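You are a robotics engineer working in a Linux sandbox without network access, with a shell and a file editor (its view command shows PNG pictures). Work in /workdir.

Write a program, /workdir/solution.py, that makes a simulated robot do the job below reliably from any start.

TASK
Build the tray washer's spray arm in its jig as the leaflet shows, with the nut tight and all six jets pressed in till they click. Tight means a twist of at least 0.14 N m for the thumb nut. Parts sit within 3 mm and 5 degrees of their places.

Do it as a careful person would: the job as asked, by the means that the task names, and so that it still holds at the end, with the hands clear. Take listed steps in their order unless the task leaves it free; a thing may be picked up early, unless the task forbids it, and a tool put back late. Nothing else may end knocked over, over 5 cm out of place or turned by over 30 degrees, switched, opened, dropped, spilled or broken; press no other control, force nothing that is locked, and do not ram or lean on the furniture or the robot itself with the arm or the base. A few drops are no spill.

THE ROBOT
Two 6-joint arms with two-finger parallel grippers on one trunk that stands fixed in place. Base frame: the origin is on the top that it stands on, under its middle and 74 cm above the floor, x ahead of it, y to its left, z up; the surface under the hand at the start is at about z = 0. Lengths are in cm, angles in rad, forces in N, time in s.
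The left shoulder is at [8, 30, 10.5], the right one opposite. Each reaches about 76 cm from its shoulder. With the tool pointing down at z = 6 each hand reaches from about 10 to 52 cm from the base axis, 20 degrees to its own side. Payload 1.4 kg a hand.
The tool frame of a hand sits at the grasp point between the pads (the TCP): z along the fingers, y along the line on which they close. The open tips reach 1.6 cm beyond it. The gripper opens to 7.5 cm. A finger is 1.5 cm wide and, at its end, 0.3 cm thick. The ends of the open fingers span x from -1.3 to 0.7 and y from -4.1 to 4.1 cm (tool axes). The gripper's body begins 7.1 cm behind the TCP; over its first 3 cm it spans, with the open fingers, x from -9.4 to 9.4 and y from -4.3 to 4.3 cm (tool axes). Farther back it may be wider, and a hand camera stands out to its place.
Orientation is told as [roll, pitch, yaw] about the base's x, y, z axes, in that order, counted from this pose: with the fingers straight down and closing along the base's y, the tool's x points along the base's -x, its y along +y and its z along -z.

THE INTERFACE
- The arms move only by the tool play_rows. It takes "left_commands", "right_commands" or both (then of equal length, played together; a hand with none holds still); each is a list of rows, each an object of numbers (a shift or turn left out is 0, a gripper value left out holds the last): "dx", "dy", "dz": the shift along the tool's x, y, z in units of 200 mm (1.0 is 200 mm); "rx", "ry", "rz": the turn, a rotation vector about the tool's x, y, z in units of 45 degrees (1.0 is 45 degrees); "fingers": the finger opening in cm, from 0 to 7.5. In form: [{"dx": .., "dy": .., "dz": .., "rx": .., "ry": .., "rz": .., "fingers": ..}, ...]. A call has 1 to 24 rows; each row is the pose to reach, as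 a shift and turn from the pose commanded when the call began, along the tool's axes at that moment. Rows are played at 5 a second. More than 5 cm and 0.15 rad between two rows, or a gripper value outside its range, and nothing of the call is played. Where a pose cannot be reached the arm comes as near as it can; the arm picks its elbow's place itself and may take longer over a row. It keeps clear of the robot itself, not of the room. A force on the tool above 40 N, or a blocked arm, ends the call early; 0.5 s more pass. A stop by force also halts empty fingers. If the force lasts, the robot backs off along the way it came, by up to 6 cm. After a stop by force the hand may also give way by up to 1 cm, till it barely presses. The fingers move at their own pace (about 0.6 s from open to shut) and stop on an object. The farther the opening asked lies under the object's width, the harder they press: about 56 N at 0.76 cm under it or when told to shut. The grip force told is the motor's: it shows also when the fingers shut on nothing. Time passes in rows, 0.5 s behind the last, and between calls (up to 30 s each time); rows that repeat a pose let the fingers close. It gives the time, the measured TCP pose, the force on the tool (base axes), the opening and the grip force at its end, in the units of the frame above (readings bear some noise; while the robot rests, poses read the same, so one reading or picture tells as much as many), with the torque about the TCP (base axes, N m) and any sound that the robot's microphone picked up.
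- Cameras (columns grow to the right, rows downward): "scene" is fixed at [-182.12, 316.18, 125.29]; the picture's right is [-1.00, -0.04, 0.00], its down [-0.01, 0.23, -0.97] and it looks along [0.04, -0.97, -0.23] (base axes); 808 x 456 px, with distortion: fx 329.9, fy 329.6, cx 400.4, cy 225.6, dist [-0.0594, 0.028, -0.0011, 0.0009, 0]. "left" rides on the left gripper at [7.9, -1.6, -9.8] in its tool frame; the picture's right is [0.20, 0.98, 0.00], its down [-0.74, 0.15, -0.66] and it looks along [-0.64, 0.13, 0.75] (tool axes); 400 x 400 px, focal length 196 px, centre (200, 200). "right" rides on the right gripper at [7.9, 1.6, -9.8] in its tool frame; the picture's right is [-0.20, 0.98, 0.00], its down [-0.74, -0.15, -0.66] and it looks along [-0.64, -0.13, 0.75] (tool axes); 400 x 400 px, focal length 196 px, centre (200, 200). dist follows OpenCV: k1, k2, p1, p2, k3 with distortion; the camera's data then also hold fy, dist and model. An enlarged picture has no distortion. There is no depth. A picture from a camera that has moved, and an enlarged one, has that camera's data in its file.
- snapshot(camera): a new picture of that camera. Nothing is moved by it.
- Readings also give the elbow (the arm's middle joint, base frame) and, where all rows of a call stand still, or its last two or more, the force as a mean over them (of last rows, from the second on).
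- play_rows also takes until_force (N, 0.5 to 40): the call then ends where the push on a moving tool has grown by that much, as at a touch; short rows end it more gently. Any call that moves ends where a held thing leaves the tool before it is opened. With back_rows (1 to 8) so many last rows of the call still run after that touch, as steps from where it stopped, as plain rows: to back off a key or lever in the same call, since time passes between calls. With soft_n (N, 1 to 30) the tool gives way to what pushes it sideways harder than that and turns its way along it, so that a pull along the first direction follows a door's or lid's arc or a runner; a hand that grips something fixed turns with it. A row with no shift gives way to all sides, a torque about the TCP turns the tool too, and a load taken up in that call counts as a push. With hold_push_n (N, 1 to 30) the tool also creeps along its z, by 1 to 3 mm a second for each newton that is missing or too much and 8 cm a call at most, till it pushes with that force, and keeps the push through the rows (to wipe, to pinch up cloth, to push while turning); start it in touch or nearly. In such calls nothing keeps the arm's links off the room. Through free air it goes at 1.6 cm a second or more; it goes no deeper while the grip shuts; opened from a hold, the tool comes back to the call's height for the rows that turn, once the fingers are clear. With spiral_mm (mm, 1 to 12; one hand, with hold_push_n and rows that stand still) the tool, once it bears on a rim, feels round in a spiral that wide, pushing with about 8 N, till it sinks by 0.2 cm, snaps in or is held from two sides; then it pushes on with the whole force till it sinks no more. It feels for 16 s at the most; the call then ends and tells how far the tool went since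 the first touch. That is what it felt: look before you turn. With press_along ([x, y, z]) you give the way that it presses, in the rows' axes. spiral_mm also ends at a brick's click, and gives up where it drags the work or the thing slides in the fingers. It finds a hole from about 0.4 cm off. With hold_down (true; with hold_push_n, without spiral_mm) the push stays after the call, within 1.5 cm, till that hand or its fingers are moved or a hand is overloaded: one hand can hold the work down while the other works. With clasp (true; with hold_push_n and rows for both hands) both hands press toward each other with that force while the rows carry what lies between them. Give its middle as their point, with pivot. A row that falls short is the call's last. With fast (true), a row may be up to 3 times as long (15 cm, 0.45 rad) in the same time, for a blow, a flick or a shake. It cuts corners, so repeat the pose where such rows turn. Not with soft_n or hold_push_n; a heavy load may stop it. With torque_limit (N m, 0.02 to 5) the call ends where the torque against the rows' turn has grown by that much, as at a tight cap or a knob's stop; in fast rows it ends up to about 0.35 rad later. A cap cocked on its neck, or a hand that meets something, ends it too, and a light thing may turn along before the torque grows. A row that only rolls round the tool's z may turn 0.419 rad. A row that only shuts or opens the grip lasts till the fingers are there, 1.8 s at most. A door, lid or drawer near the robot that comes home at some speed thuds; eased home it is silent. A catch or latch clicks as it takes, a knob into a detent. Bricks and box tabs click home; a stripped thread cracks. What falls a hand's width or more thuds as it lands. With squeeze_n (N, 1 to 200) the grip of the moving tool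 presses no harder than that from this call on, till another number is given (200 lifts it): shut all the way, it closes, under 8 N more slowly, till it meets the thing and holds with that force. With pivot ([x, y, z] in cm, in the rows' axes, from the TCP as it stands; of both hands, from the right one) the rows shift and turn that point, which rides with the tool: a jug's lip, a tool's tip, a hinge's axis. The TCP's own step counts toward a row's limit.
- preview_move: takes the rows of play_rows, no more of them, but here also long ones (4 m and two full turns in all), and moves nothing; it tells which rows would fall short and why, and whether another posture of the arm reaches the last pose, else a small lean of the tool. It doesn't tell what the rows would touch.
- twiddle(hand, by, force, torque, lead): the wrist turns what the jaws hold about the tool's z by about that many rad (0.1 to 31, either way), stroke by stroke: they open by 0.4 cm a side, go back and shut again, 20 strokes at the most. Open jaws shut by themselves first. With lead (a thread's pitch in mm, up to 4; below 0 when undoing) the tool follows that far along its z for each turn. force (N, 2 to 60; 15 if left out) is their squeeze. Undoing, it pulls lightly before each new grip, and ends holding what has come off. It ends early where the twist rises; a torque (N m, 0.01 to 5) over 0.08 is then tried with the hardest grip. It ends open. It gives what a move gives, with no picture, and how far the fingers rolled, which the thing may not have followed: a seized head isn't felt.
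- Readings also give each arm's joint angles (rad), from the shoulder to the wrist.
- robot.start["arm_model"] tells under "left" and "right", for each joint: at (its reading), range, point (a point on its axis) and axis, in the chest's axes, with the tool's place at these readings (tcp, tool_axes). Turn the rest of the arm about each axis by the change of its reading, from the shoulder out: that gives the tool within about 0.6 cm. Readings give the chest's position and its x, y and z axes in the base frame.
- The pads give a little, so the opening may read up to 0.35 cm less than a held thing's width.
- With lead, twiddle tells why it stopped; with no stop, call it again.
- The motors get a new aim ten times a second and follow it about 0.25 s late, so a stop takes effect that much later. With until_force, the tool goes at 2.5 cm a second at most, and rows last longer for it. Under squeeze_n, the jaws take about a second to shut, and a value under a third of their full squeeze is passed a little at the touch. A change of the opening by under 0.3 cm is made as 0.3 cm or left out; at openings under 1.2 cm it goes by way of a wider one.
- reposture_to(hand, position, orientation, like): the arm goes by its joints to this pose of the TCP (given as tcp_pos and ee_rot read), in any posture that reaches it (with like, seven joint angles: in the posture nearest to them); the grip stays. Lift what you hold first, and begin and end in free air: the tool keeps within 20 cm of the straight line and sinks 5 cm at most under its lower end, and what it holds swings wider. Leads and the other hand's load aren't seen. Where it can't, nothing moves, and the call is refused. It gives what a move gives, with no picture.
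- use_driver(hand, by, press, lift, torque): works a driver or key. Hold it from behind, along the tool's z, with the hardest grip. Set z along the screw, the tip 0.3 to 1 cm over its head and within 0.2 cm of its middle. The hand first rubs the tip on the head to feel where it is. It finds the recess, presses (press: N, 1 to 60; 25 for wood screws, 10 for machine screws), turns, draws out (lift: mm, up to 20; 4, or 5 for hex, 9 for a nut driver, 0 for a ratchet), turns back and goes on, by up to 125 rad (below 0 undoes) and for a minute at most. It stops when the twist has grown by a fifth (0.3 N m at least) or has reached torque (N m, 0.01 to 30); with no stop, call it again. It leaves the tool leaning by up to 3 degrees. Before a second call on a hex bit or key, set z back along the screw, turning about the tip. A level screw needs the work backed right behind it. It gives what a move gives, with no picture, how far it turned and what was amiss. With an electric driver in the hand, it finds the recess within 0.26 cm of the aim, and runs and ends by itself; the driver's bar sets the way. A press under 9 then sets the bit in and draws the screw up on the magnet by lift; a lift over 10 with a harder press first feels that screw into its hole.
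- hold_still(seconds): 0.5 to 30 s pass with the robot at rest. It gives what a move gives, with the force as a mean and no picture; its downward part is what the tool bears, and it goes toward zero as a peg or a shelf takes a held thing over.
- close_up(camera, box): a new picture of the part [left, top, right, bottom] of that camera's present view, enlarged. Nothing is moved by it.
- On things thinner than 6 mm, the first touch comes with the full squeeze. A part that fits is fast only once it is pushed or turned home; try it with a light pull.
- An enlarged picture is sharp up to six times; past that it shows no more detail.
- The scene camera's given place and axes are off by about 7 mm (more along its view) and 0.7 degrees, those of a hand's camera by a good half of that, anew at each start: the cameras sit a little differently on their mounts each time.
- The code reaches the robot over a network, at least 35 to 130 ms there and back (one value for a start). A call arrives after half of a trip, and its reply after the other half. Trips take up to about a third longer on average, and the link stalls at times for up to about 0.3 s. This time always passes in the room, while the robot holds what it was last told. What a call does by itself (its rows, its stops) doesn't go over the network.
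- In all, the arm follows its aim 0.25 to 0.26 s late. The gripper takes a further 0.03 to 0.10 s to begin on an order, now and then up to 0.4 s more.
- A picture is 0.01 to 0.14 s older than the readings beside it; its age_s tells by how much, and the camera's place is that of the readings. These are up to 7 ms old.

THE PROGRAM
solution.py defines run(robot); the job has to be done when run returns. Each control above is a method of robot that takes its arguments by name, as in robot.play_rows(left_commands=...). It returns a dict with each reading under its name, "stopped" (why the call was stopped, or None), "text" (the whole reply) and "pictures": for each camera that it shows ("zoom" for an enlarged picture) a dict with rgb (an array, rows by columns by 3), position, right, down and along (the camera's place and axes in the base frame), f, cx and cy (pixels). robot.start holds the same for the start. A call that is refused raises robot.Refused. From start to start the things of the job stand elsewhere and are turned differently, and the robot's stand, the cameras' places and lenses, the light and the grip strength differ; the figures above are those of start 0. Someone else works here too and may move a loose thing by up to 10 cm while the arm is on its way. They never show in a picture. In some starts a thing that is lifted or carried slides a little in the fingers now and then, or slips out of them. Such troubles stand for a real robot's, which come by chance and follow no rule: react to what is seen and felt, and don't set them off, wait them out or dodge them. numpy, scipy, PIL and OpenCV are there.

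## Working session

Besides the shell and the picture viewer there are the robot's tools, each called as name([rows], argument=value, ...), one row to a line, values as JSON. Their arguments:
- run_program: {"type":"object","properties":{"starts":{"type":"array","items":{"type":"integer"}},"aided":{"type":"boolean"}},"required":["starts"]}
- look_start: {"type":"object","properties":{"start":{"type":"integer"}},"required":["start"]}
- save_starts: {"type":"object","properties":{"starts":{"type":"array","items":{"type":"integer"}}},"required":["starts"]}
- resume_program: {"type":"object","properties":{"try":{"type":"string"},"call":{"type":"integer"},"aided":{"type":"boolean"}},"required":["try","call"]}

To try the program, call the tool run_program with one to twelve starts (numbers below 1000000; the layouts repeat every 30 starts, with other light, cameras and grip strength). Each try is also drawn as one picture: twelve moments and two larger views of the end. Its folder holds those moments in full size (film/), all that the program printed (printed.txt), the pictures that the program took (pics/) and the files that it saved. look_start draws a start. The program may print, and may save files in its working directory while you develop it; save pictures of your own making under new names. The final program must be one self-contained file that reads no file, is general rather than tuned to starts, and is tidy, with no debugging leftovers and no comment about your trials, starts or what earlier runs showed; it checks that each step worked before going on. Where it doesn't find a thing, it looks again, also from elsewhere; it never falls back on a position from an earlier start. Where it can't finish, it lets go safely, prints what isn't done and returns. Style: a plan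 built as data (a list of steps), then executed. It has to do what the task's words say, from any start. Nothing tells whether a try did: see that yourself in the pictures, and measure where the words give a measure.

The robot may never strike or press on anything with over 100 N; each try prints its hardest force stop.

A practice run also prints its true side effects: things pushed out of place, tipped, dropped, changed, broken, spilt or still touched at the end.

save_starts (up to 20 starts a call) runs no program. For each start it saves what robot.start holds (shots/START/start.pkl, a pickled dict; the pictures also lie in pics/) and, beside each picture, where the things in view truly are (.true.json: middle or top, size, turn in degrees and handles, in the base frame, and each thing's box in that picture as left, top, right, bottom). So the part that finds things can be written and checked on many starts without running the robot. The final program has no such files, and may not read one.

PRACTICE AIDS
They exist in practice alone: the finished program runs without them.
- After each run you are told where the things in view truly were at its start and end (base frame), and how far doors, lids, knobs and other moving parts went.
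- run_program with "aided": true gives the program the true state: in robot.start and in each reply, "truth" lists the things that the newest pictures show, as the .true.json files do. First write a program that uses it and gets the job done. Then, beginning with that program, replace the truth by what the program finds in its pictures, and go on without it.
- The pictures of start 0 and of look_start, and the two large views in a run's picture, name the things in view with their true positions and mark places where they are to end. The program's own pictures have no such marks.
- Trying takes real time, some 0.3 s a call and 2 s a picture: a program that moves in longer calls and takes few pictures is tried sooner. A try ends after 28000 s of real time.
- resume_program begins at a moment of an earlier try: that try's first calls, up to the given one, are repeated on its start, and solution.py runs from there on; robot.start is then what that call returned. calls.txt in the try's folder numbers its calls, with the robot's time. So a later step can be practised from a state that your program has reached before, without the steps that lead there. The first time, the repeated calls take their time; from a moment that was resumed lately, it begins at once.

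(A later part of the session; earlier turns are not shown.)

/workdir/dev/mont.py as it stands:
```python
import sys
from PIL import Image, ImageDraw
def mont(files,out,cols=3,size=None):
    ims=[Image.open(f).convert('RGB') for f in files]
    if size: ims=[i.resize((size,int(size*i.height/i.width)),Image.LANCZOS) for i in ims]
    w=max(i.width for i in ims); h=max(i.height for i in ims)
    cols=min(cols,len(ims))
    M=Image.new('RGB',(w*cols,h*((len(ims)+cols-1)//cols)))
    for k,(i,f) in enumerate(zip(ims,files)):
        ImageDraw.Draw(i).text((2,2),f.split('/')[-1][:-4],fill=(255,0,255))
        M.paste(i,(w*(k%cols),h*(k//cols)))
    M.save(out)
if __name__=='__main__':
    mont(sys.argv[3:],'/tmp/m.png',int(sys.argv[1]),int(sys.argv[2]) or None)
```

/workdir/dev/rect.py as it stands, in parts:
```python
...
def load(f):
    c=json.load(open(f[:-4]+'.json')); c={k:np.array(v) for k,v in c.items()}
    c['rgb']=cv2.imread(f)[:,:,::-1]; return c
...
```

```bash
cd /workdir && for f in fit1.py fit2.py fit3.py sift.py errfit.py; do echo "=== $f"; cat dev/$f; done; python3 -c "
import pickle,numpy as np
np.set_printoptions(precision=3,suppress=True,linewidth=200)
d=pickle.load(open('shots/0/start.pkl','rb'))
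print(d.keys())
print(d['arm_model'])
print(d['text'][:1500])
"; ls runs runs/011_start0 runs/011_start0/pics
```

```text
=== fit1.py
exec(open('/workdir/dev/sfit.py').read())
V=[c for c in views('runs/007_start0') if c['zoom']]
ims=[]
def do(make,par,free,ids,W,outline=False,**kw):
    S=make(par); obs=[[V[i],coarse(V[i],S,inv(V[i]['T'])@w,outline=outline),i] for i,w in zip(ids,W)]
    par=sfit(make,par,free,obs,outline=outline,**kw); S=make(par)
    for c,T,g in obs: ims.append(overlay(c,S,T,outline)); print('   ',six(c['T']@T)[:3])
jet=lambda p:Shape([lathe((p['r0'],-p['ls']),(p['rs'],p['c']-p['ls']),(p['rs'],0),(p['R'],0),(p['R'],p['h']),(p['rt'],p['L']-p['ls']))],step=0.0731)
lay=lambda x,y,z,yaw,m:at(x,y,z,yaw)@turn(Y*PI/2)@shift(z=-m)
do(jet,dict(r0=.25,ls=.75,rs=.41,c=.18,R=.95,h=1.4,rt=.5,L=2.7),'r0 ls rs c h rt L'.split(),[0,1],[lay(38.9,29.6,.95,-179,.6)]*2,psig=(.5,.1))
do(jet,dict(r0=.36,ls=1.8,rs=.55,c=.18,R=1.1,h=1.2,rt=.55,L=3.6),'r0 ls rs c h rt L'.split(),[2,3],[lay(45.9,37,1.1,80,0)]*2,psig=(.5,.1))
def stopper(p):
    w,h,n=p['w']/2,p['h']/2,p['n']; H=p['H']/2
    b=stack((-H,H,-p['W']/2,p['W']/2,-p['lh']),(-H,H,-p['W']/2,p['W']/2,0),(-h,h,-w,w,0),(-h,h,-w,w,p['L']-p['lh']-p['c']),(-h+n,h-n,-w+n,w-n,p['L']-p['lh']))
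    return Shape([carry(turn(Y*PI/2),b)],[(circle(p['rh'],p['xh'],0,h),Z)],step=0.0731)
do(stopper,dict(w=1.9,h=1.9,H=1.9,W=2.6,n=.2,c=.35,L=4.8,lh=1.5,rh=.6,xh=1.8),'w h H W n c lh rh xh'.split(),[4,5,6,24],[at(51.2,44.3,.95,132)@shift(-.9)]*3+[at(38.3,-16,.95,-6)@shift(-.9)])
def axle(p): return Shape([block(3.6,3.6,0,p['hb']),lathe((p['r'],p['hb']),(p['r'],p['hs']-p['c']),(p['r']-p['c'],p['hs']),(p['rt'],p['hs']),(p['rt'],p['H']-.15),(p['rt']-.15,p['H']))],step=.1331)
do(axle,dict(hb=1.2,r=.7,hs=5.05,c=.12,rt=.4,H=6.8),'hb r hs c rt H'.split(),[17,18],[at(26.3,-1.5,0,7)]*2)
def ring(p): return Shape([lathe((p['R'],0),(p['R'],p['h']))],[(circle(p['r'],z=p['h']),Z)],step=.1331)
do(ring,dict(R=1.6,h=1.2,r=.78),'R r'.split(),[19],[at(18.1,-15.9,0,7)])
def nut(p): return Shape([lathe((p['rc'],0),(p['rc'],p['hc']),(p['R'],p['hc']),(p['R'],1.6))],[(circle(p['r'],z=1.6),Z)],step=.1331)
do(nut,dict(R=1.47,hc=.5,rc=1.0,r=.4),'R r hc rc'.split(),[22,23],[at(44.9,-27,0,7)]*2)
save(ims,4)
=== fit2.py
exec(open('/workdir/dev/sfit.py').read())
V=[c for c in views('runs/007_start0') if c['zoom']]; V6=views('runs/006_start0')
def gmask(c):
    m=cv2.inRange(cv2.cvtColor(c['rgb'],cv2.COLOR_RGB2GRAY),0,255)*0
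    pl={'left':[[(143,160),(125,310),(245,310),(243,180),(262,180),(340,260),(345,400),(20,400),(22,250),(125,165)]],'right':[[(150,180),(165,310),(280,310),(252,160),(275,165),(375,255),(375,400),(60,400),(65,280),(135,190)]]}
    cv2.fillPoly(m,[np.array(pl[c['h']][0])],1); return cv2.dilate(m,np.ones((7,7)))
for c in V6: c['mask']=gmask(c)
def jig(p):
    b=[block(p['L'],p['W'],0,p['H'])]
    for k in range(4):
        a,o=p['pi'],p['po']
        b.append(carry(turn(Z*k*PI/2),stack((a,o,-p['pl'],p['pl'],p['H']),(a,o,-p['pl'],p['pl'],p['pz0']),(p['pt'],o,-p['pl'],p['pl'],p['pz']))))
    for k in (0,PI):
        x0,x1=p['x0'],p['x1']; R=turn(Z*k)
        b.append(carry(R,stack((x0,x1,-p['ei'],p['ei'],p['H']),(x0,x1,-p['ei'],p['ei'],p['rz']))))
        for s in(1,-1): b.append(carry(R,stack((x0,x1,p['ei'],p['eo'],p['H']),(x0,x1,p['ei'],p['eo'],p['ez0']),(x0,x1,p['et'],p['eo'],p['ez']))*[1,s,1]))
        b.append(carry(R,stack((p['L']/2,p['tx'],-p['tw'],p['tw'],0),(p['L']/2,p['tx'],-p['tw'],p['tw'],p['tz']))))
    return Shape(b,step=.1731)
if __name__=='__main__':
  par=dict(L=30,W=8,H=1.2,pi=1.88,po=2.45,pl=1.88,pz0=1.7,pz=2.0,pt=2.2,x0=13.0,x1=14,ei=1.4,eo=2.0,rz=3.55,ez0=4.7,ez=5.3,et=1.8,tx=17,tw=1.2,tz=.3)
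  S=jig(par); W=at(32.15,8.3,0,90)
  obs=[[V[i],coarse(V[i],S,inv(V[i]['T'])@W,k=4,R=14),i if i not in(11,12,13,26) else {26:25}.get(i,10)] for i in (8,9,10,11,12,14,15,25,26)]
  for o in obs:
    o[2]=id(o)
  obs+=[[V6[i],coarse(V6[i],S,inv(V6[i]['T'])@W,k=1,R=8),i] for i in (2,3,4,5,15,16,17,18,19,20,21,22,23,24)]
  par=sfit(jig,par,[],obs,levels=(3,2),psig=(1,.03))
  for it in range(2): par=sfit(jig,par,[k for k in par if k!='L'],obs,levels=(2,2,1,1,1),psig=(1,.03))
  S=jig(par); save([overlay(c,S,T) for c,T,g in obs[:9]+obs[13:16]],4,'/tmp/m1.png')
  pickle.dump((par,[(o[0]['q'],o[0]['h'],o[1]) for o in obs]),open('/tmp/jigfit.pkl','wb'))
=== fit3.py
exec(open('/workdir/dev/sfit.py').read())
V=views('runs/009_start0')[6:]
cT=lambda c:pose(c['position'],np.array([c['right'],c['down'],c['along']]).T)
def finger(p):
    secs=[(1.6,p['n0'],p['f0'],0,0,p['t0'],p['t0']),(p['z1'],p['n1'],p['f1'],p['i1'],p['j1'],p['t1'],p['t1']),(-3.5,p['n2'],p['f2'],p['i2'],p['j2'],p['t2'],p['t2']),(p['z3'],p['n3'],-9.3,p['i3'],p['j3'],p['t3'],2.3),(-6.45,p['n3'],-9.3,p['i3'],p['j3'],p['t3'],2.3)]
    return np.array([[(f,j,z),(n,i,z),(n,t,z),(f,u,z)] for z,n,f,i,j,t,u in secs])
def hand(p,g): 
    F=finger(p)+[0,g/2+p['y0'],0]; return Shape([F,F*[1,-1,1]],step=.1131)
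par=dict(n0=.7,f0=-.55,t0=.28,z1=-1.2,n1=.75,f1=-3.0,t1=.7,n2=.8,f2=-5.4,t2=1.5,z3=-5.5,n3=.8,t3=2.3,y0=0,i1=.02,j1=.03,i2=.1,j2=.12,i3=.2,j3=.25)
items=[]
for c in V:
    l=c['last']; h=c['h']; M=inv(pose(l[h+'_tcp_pos'],kin.rpy(*l[h+'_ee_rot'])))@c['read']
    items.append([c,l[h+'_finger_gap'],h,inv(M)])
for n in range(1,15):
    st=pickle.load(open(f'shots/{n}/start.pkl','rb'))
    for h in('left','right'):
        c=dict(st['pictures'][h]); M=inv(pose(st[h+'_tcp_pos'],kin.rpy(*st[h+'_ee_rot'])))@cT(c); items.append([c,7.5,h+str(n),inv(M)])
print(inv(items[0][3]),inv(items[2][3]))
# joint fit: shape + one mount per camera
free='f0 t0 z1 n1 f1 t1 n2 f2 t2 z3 n3 t3 i1 j1 i2 j2 i3 j3 y0'.split()
G=sorted({i[2] for i in items}); M0={}; 
for i in items: M0.setdefault(i[2],i[3])
M=dict(M0)
for i in items:
    if i[1]>7 and i[0]['f']<200:
        S=hand(par,7.5); best=[]
        for dz in (-1.5,-1,-.5,0,.5,1,1.5):
            T=coarse(i[0],S,shift(z=dz)@M0[i[2]],k=2,R=10,outline=True); idx,uv,n=samples(i[0],S,T,True); g,sc=strength(i[0],2,uv[:,None],n); best.append((np.tanh(g*sc/.12).mean(),dz,T))
        M[i[2]]=max(best)[2]
for it,k in enumerate((2,2,2,2,2,2,1,1,1,1,1,1)):
    nx=len(free)+6*len(G); Js,rs,ws=[],[],[]; cache={}
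    for c,g,key,_ in items:
        g=round(g,2)
        if g not in cache:
            S=hand(par,g); cache[g]=S,[(hand({**par,f:par[f]+1e-6},g).points-S.points)/1e-6 for f in free]
        S,dS=cache[g]; T=M[key]; idx,uv,n,w=search(c,S,T,k,outline=True)
        P=carry(T,S.points[idx]); m=np.c_[n,-(n*P[:,:2]).sum(1)/P[:,2]]*c['f']/P[:,2:]; m=m@T[:3,:3]; J=np.zeros((len(idx),nx))
        for i,d in enumerate(dS): J[:,i]=(m*d[idx]).sum(1)*(it>1)
        o=len(free)+6*G.index(key); J[:,o:o+3]=m; J[:,o+3:o+6]=np.cross(S.points[idx]-inv(T)[:3,3],m)
        Js.append(J); rs.append(((uv-proj(c,P))*n).sum(1)); ws.append(w*(S.points[idx,2]>-6.2)*np.minimum(1,S.lengths[idx]*c['f']/P[:,2]/8))
    J,r,w=map(np.concatenate,(Js,rs,ws)); x=np.zeros(nx)
    pw=np.r_[np.full(len(free),5),np.tile([2]*3+[130]*3,len(G))]**2
    def dev(g):
        A,B=inv(M0[g]),inv(M[g]); return -np.r_[B[:3,3]-A[:3,3],six(B@inv(A))[3:]]
    x0=np.r_[np.zeros(len(free)),np.concatenate([dev(g) for g in G])]
    for s in (3,2,1.5,1,1):
        W=w/(1+((r-J@x)/(s*k))**2)**2/k**2; x=np.linalg.solve(J.T@(J*W[:,None])+np.diag(pw),J.T@(W*r)-pw*x0)
    for i,f in enumerate(free): par[f]+=x[i]
    for j,g in enumerate(G):
        d=x[len(free)+6*j:][:6]; e=inv(M[g])[:3,3]; M[g]=M[g]@pose(e)@nudge(d)@pose(-e)
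print(np.median(np.abs(r-J@x)[w>0]),{k:round(float(v),3) for k,v in par.items()})
D=np.array([-dev(g) for g in G]); D[:,3:]*=57.3; print('mean',D.mean(0),'sd',D.std(0)); print([(g,d) for g,d in zip(G,D) if g in('left','right','left4','left9')])
save([overlay(items[i][0],hand(par,items[i][1]),M[items[i][2]],True) for i in (1,15,17,26)],4)
=== sift.py
import sys,pickle,cv2; sys.path.insert(0,'/workdir/dev')
from errfit import *
sift=cv2.SIFT_create(contrastThreshold=0.02)
for run in sys.argv[1:]:
  for h in ('left','right'):
    log,D=data(run,h); D=D[:8]
    A=Arm(log[0][2]['arm_model'][h],np.array(log[0][2]['chest position'])); idx=[0,1,3,4,5,6]
    F=[]
    for c,obs,last in D:
        g=cv2.resize(cv2.cvtColor(c['rgb'],cv2.COLOR_RGB2GRAY),None,fx=1,fy=1)
        k,d=sift.detectAndCompute(g,None); F.append(((np.array([x.pt for x in k])+0.5-200)/196.3,d))
    Q=[np.array(l[h+'_joint angles'])[idx] for c,o,l in D]
    p0,R0_=A.fk(Q[0]); Rc,tc=camRT(D[0][0]); Rm0=R0_.T@Rc; tm0=R0_.T@(tc-p0)
    M=[]
    for i in range(len(D)):
        for j in range(i):
            m=[a for a,b in cv2.BFMatcher().knnMatch(F[i][1],F[j][1],2) if a.distance<0.75*b.distance]
            a=np.array([F[i][0][x.queryIdx] for x in m]).reshape(-1,2); b=np.array([F[j][0][x.trainIdx] for x in m]).reshape(-1,2)
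            ok=np.linalg.norm(a-b,axis=1)>0.03
            if ok.sum()>3: M.append((i,j,np.c_[a[ok],np.ones(ok.sum())],np.c_[b[ok],np.ones(ok.sum())]))
    def res(x):
        C=[]
        for q in Q:
            p,R=A.fk(q+x[:6]); C.append((R@Rm0@Rot.from_rotvec(x[6:9]).as_matrix(),p+R@(tm0+x[9:12])))
        o=[]
        for i,j,a,b in M:
            t=C[i][1]-C[j][1]; t/=np.linalg.norm(t); u=a@C[i][0].T; v=b@C[j][0].T
            nu=np.cross(t,u); nv=np.cross(v,t)
            o+=list(196*(np.cross(t,u)*v).sum(1)/np.sqrt(((nu@C[j][0])[:,:2]**2).sum(1)+((nv@C[i][0])[:,:2]**2).sum(1)))
        return np.r_[o,x[:6]/0.05,x[6:9]/0.008,x[9:12]/0.5]
    x=np.zeros(12)
    for fs in (8,3,1):
        r=least_squares(res,x,loss='cauchy',f_scale=fs); x=r.x
    e=np.abs(r.fun[:-12])
    print(run,h,len(e),(e<1).sum(),np.median(e[e<2]),[(i,j,len(a)) for i,j,a,b in M if len(a)>15],'\n  joint deg',np.degrees(r.x[:6]),'cam deg',np.degrees(r.x[6:9]),'cam cm',r.x[9:])
    p,R=A.fk(Q[0]+x[:6]); print('  ',p-p0,np.degrees(Rot.from_matrix(R@Rm0@Rot.from_rotvec(x[6:9]).as_matrix()@Rm0.T@R0_.T).as_rotvec()))
=== errfit.py
import sys,pickle,cv2; sys.path.insert(0,'/workdir/dev')
from kin import *
np.set_printoptions(precision=2,suppress=True,linewidth=200)
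def masks(rgb):
    hsv=cv2.cvtColor(rgb,cv2.COLOR_RGB2HSV).astype(int); H,S,V=hsv[...,0],hsv[...,1],hsv[...,2]
    return {'blue jet':(H>103)&(H<120)&(S>130)&(V>40),'red jet':((H<8)|(H>170))&(S>120)&(V>40),'end stopper':(H>14)&(H<30)&(S>130)&(V>60)}
def camRT(c): return np.array([c['right'],c['down'],c['along']]).T,np.array(c['position'])
def data(run,h):
    log=pickle.load(open(run+'/log.pkl','rb')); out=[]; last=log[0][2]
    for n,kw,r in log:
        if h+'_tcp_pos' in r: last=r
        if n=='snapshot' and kw['camera']==h:
            c=r['pictures'][h]; obs=[]; M=masks(c['rgb']); Rc,tc=camRT(c)
            for t in r['truth']:
                if t['name'] not in M: continue
                d=Rc.T@(np.array(t['centre'])-tc)
                if d[2]<5: continue
                uv=200+196.3*d[:2]/d[2]
                n_,lab,st,cen=cv2.connectedComponentsWithStats(M[t['name']].astype(np.uint8))
                ex=(196.3/d[2])**2*(8 if 'stop' in t['name'] else 3.5)
                ok=[i for i in range(1,n_) if 0.55*ex<st[i,4]<2.2*ex and st[i,0]>0 and st[i,1]>0 and st[i,0]+st[i,2]<400 and np.linalg.norm(cen[i]-uv)<32]
                if len(ok)==1: obs.append((np.array(t['centre']),cen[ok[0]]+0.5))
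            out.append((c,obs,last))
    return log,out
if __name__=='__main__':
  for run in sys.argv[1:]:
   for h in ('left','right'):
    log,D=data(run,h)
    A=Arm(log[0][2]['arm_model'][h],np.array(log[0][2]['chest position']))
    idx=[0,1,3,4,5,6]
    def res(x,mode):
        o=[]
        for c,obs,last in D:
            q=np.array(last[h+'_joint angles'])[idx]
            p0,R0_=A.fk(q); Rc,tc=camRT(c); Rm=R0_.T@Rc; tm=R0_.T@(tc-p0)
            p,R=A.fk(q+x[:6]*(1 if 'j' in mode else 0))
            Rm=Rm@Rot.from_rotvec(x[6:9]).as_matrix(); tm=tm+x[9:12]
            Rt=R@Rm; tt=p+R@tm
            for P,uv in obs:
                d=Rt.T@(P-tt); o+=list(200+196.3*d[:2]/d[2]-uv)
        return np.r_[o,x[:6]/0.05,x[6:9]/0.008,x[9:12]/0.5]
    r=least_squares(res,np.zeros(12),args=('j',),loss='soft_l1',f_scale=1.5)
    e0=np.abs(res(np.zeros(12),'j')[:-12]); e=np.abs(r.fun[:-12])
    print(run,h,len(e)//2,'before',np.median(e0),'after',np.median(e),np.percentile(e,90),'joint deg',np.degrees(r.x[:6]),'cam deg',np.degrees(r.x[6:9]),'cam cm',r.x[9:])
    E=[]
    for c,obs,last in D:
        q=np.array(last[h+'_joint angles'])[idx]; p0,R0_=A.fk(q); p,R=A.fk(q+r.x[:6])
        E.append(np.r_[p0-last[h+'_tcp_pos'],np.degrees(Rot.from_matrix(R0_@rpy(*last[h+'_ee_rot']).T).as_rotvec()),p-p0,np.degrees(Rot.from_matrix(R@R0_.T).as_rotvec())])
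    print(np.array(E)[[0,3,6,10,12,17]])
dict_keys(['stopped', 'text', 'clock', 'left_tcp_pos', 'left_ee_rot', 'left_force', 'left_ft_torque', 'left_finger_gap', 'left_finger_force', 'left_joint angles', 'left_elbow', 'right_tcp_pos', 'right_ee_rot', 'right_force', 'right_ft_torque', 'right_finger_gap', 'right_finger_force', 'right_joint angles', 'right_elbow', 'chest position', 'chest axes', 'pictures', 'arm_model'])
{'left': {'at': [0.00611, 0.44209, 0.0, 1.29067, 1.42035, 1.56643, 0.00646], 'range': [[-2.58309, 3.01942], [-1.53589, 2.05949], [0.0, 0.0], [0.03491, 3.05433], [-1.53589, 1.53589], [0.03491, 3.10669], [-2.05949, 2.05949]], 'point': [[6.0, 30.0, -4.09], [8.0, 29.99, 0.0], [8.0, 29.99, 0.0], [19.3, 29.92, 23.86], [44.44, 29.76, 25.83], [48.31, 29.74, 18.39], [44.32, 29.75, 14.9]], 'axis': [[0.0, 0.0, -1.0], [0.0061, 1.0, 0.0], [0.0, 0.0, 0.0], [0.0061, 1.0, 0.0], [0.0061, 1.0, 0.0], [0.9999, -0.0061, -0.0116], [0.0116, 0.0043, 0.9999]], 'slides': [False, False, False, False, False, False, False], 'tcp': [39.76, 29.69, 1.86], 'tool_axes': [[-0.9999, -0.0004, 0.0116], [-0.0004, 1.0, -0.0043], [-0.0116, -0.0043, -0.9999]]}, 'right': {'at': [0.00681, 0.45152, 0.0, 1.25838, 1.44862, 1.56573, 0.00646], 'range': [[-2.58309, 3.01942], [-1.53589, 2.05949], [0.0, 0.0], [0.03491, 3.05433], [-1.53589, 1.53589], [0.03491, 3.10669], [-2.05949, 2.05949]], 'point': [[6.0, -30.0, -4.09], [8.0, -29.98, 0.0], [8.0, -29.98, 0.0], [19.52, -29.91, 23.76], [44.62, -29.74, 26.3], [48.44, -29.71, 18.83], [44.43, -29.72, 15.37]], 'axis': [[0.0, 0.0, 1.0], [-0.0067, 1.0, 0.0], [0.0, 0.0, 0.0], [-0.0067, 1.0, 0.0], [-0.0067, 1.0, 0.0], [-0.9998, -0.0067, 0.0171], [-0.0172, 0.005, -0.9998]], 'slides': [False, False, False, False, False, False, False], 'tcp': [39.8, -29.66, 2.35], 'tool_axes':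 [[-0.9999, -0.0002, 0.0172], [-0.0002, 1.0, 0.005], [-0.0172, 0.005, -0.9998]]}}
clock: 0.0
left_tcp_pos: [39.75, 29.69, 12.36]
left_ee_rot: [-0.003, 0.012, 0.0]
left_force: [1.4, 0.4, -1.0]
left_ft_torque: [-0.02, 0.02, -0.01]
left_finger_gap: 7.5
left_finger_force: 0.1
left_joint angles: [0.007, 0.442, 0.0, 1.292, 1.421, 1.567, 0.007]
left_elbow: [19.28, 29.93, 34.4]
right_tcp_pos: [39.79, -29.67, 12.84]
right_ee_rot: [0.006, 0.017, 0.0]
right_force: [0.6, -0.2, 0.0]
right_ft_torque: [-0.02, 0.0, 0.02]
right_finger_gap: 7.5
right_finger_force: 0.1
right_joint angles: [0.007, 0.452, 0.0, 1.258, 1.449, 1.566, 0.007]
right_elbow: [19.51, -29.91, 34.29]
chest position: [0.01, 0.03, 10.5]
chest axes: [[1.0, 0.0, 0.0], [0.0, 1.0, 0.0], [0.0, 0.0, 1.0]]
runs:
002_start1
003_start0
004_start0
005_start0
006_start0
006_start5
007_start0
008_start30
009_start0
010_start0
010_start60
011_start0
011_start1
011_start2
011_start3
011_start4
011_start5
011_start6
011_start7

runs/011_start0:
calls.txt
film
film.png
log.pkl
pics
printed.txt
solution.py

runs/011_start0/pics:
000_left.json
000_left.png
000_right.json
000_right.png
000_scene.json
000_scene.png
002_zoom.json
002_zoom.png
004_zoom.json
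004_zoom.png
007_left.json
007_left.png
009_left.json
009_left.png
011_left.json
011_left.png
014_left.json
014_left.png
016_left.json
016_left.png
018_left.json
018_left.png
021_left.json
021_left.png
023_left.json
023_left.png
025_left.json
025_left.png
028_left.json
028_left.png
030_left.json
030_left.png
032_zoom.json
032_zoom.png
035_zoom.json
035_zoom.png
037_right.json
037_right.png
039_right.json
039_right.png
041_right.json
041_right.png
044_right.json
044_right.png
046_right.json
046_right.png
048_right.json
048_right.png
051_right.json
051_right.png
053_right.json
053_right.png
055_right.json
055_right.png
058_right.json
058_right.png
060_right.json
060_right.png
```

```bash
cd /workdir && python3 dev/mont.py 6 300 $(ls runs/011_start0/pics/*_left.png runs/011_start0/pics/*_right.png | head -24); python3 -c "
import pickle,numpy as np
log=pickle.load(open('runs/011_start0/log.pkl','rb'))
for t in log[6][2].get('truth',[]): print(t)
print(log[5][2].keys()); print(log[5][2]['text'][:900])
"
```

```text
{'name': 'spray tube', 'centre': [11.8, 1.8, 1.3], 'size': [36.0, 2.6, 2.6], 'yaw': 87.0, 'tilt': 0, 'foot_top_z': [0.0, 2.6]}
{'name': 'end stopper', 'centre': [51.2, 44.3, 1.0], 'size': [4.8, 2.6, 1.9], 'yaw': 132.0, 'tilt': 0, 'foot_top_z': [0.0, 1.9]}
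{'name': 'end stopper', 'centre': [38.3, -16.0, 1.0], 'size': [4.8, 2.6, 1.9], 'yaw': 174.0, 'tilt': 0, 'foot_top_z': [0.0, 1.9]}
{'name': 'thumb nut', 'centre': [44.9, -27.0, 0.8], 'size': [3.0, 3.0, 1.6], 'yaw': 40.0, 'tilt': 0, 'foot_top_z': [0.0, 1.6]}
{'name': 'blue jet', 'centre': [38.9, 29.6, 1.0], 'size': [1.9, 1.9, 2.7], 'yaw': -179.0, 'tilt': 90, 'foot_top_z': [0.0, 1.9]}
{'name': 'blue jet', 'centre': [18.7, 44.3, 1.0], 'size': [1.9, 1.9, 2.7], 'yaw': -99.0, 'tilt': 90, 'foot_top_z': [0.0, 1.9]}
{'name': 'blue jet', 'centre': [35.2, 45.2, 1.0], 'size': [1.9, 1.9, 2.7], 'yaw': -163.0, 'tilt': 90, 'foot_top_z': [0.0, 1.9]}
{'name': 'blue jet', 'centre': [34.9, 39.1, 1.0], 'size': [1.9, 1.9, 2.7], 'yaw': -56.0, 'tilt': 90, 'foot_top_z': [0.0, 1.9]}
{'name': 'red jet', 'centre': [16.6, 31.7, 1.1], 'size': [2.2, 2.2, 3.6], 'yaw': 68.0, 'tilt': 90, 'foot_top_z': [0.0, 2.2]}
{'name': 'red jet', 'centre': [45.9, 37.0, 1.1], 'size': [2.2, 2.2, 3.6], 'yaw': -100.0, 'tilt': 90, 'foot_top_z': [0.0, 2.2]}
{'name': 'jet holder', 'centre': [27.5, 40.0, 1.2], 'size': [15.2, 10.0, 2.4], 'yaw': -90.0, 'tilt': 0, 'foot_top_z': [0.0, 2.4]}
{'name': 'leaflet', 'centre': [59.7, -0.3, 13.3], 'size': [42.0, 19.3, 26.5], 'yaw': -91.0, 'tilt': 0, 'foot_top_z': [0.0, 26.5]}
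dict_keys(['stopped', 'text', 'clock', 'left_tcp_pos', 'left_ee_rot', 'left_force', 'left_ft_torque', 'left_finger_gap', 'left_finger_force', 'left_joint angles', 'left_elbow', 'right_tcp_pos', 'right_ee_rot', 'right_force', 'right_ft_torque', 'right_finger_gap', 'right_finger_force', 'right_joint angles', 'right_elbow', "left joints allow a turn about the tool's z of", 'chest position', 'chest axes', 'truth', 'pictures'])
clock: 5.1
left_tcp_pos: [25.08, 35.81, 15.0]
left_ee_rot: [0.003, 0.002, 0.292]
left_force: [0.2, -0.5, -0.2]
left_ft_torque: [0.01, 0.0, -0.02]
left_finger_gap: 7.5
left_finger_force: 0.1
left_joint angles: [-0.293, -0.105, 0.0, 1.827, 1.421, 1.574, -0.002]
left_elbow: [5.3, 29.79, 36.8]
right_tcp_pos: [39.8, -29.65, 12.84]
right_ee_rot: [0.006, 0.017, 0.002]
right_force: [-0.2, -0.6, -0.2]
right_ft_torque: [-0.02, 0.0, 0.02]
right_finger_gap: 7.5
right_finger_force: 0.1
right_joint angles: [0.007, 0.452, 0.0, 1.258, 1.449, 1.566, 0.007]
right_elbow: [19.51, -29.91, 34.29]
left joints allow a turn about the tool's z of: [2.094, -2.094]
chest position: [0.01, 0.03, 10.5]
chest axes: [[1.0, 0.0, 0.0], [0.0, 1.0, 0.0], [0.0, 0.0, 1.0]]
```

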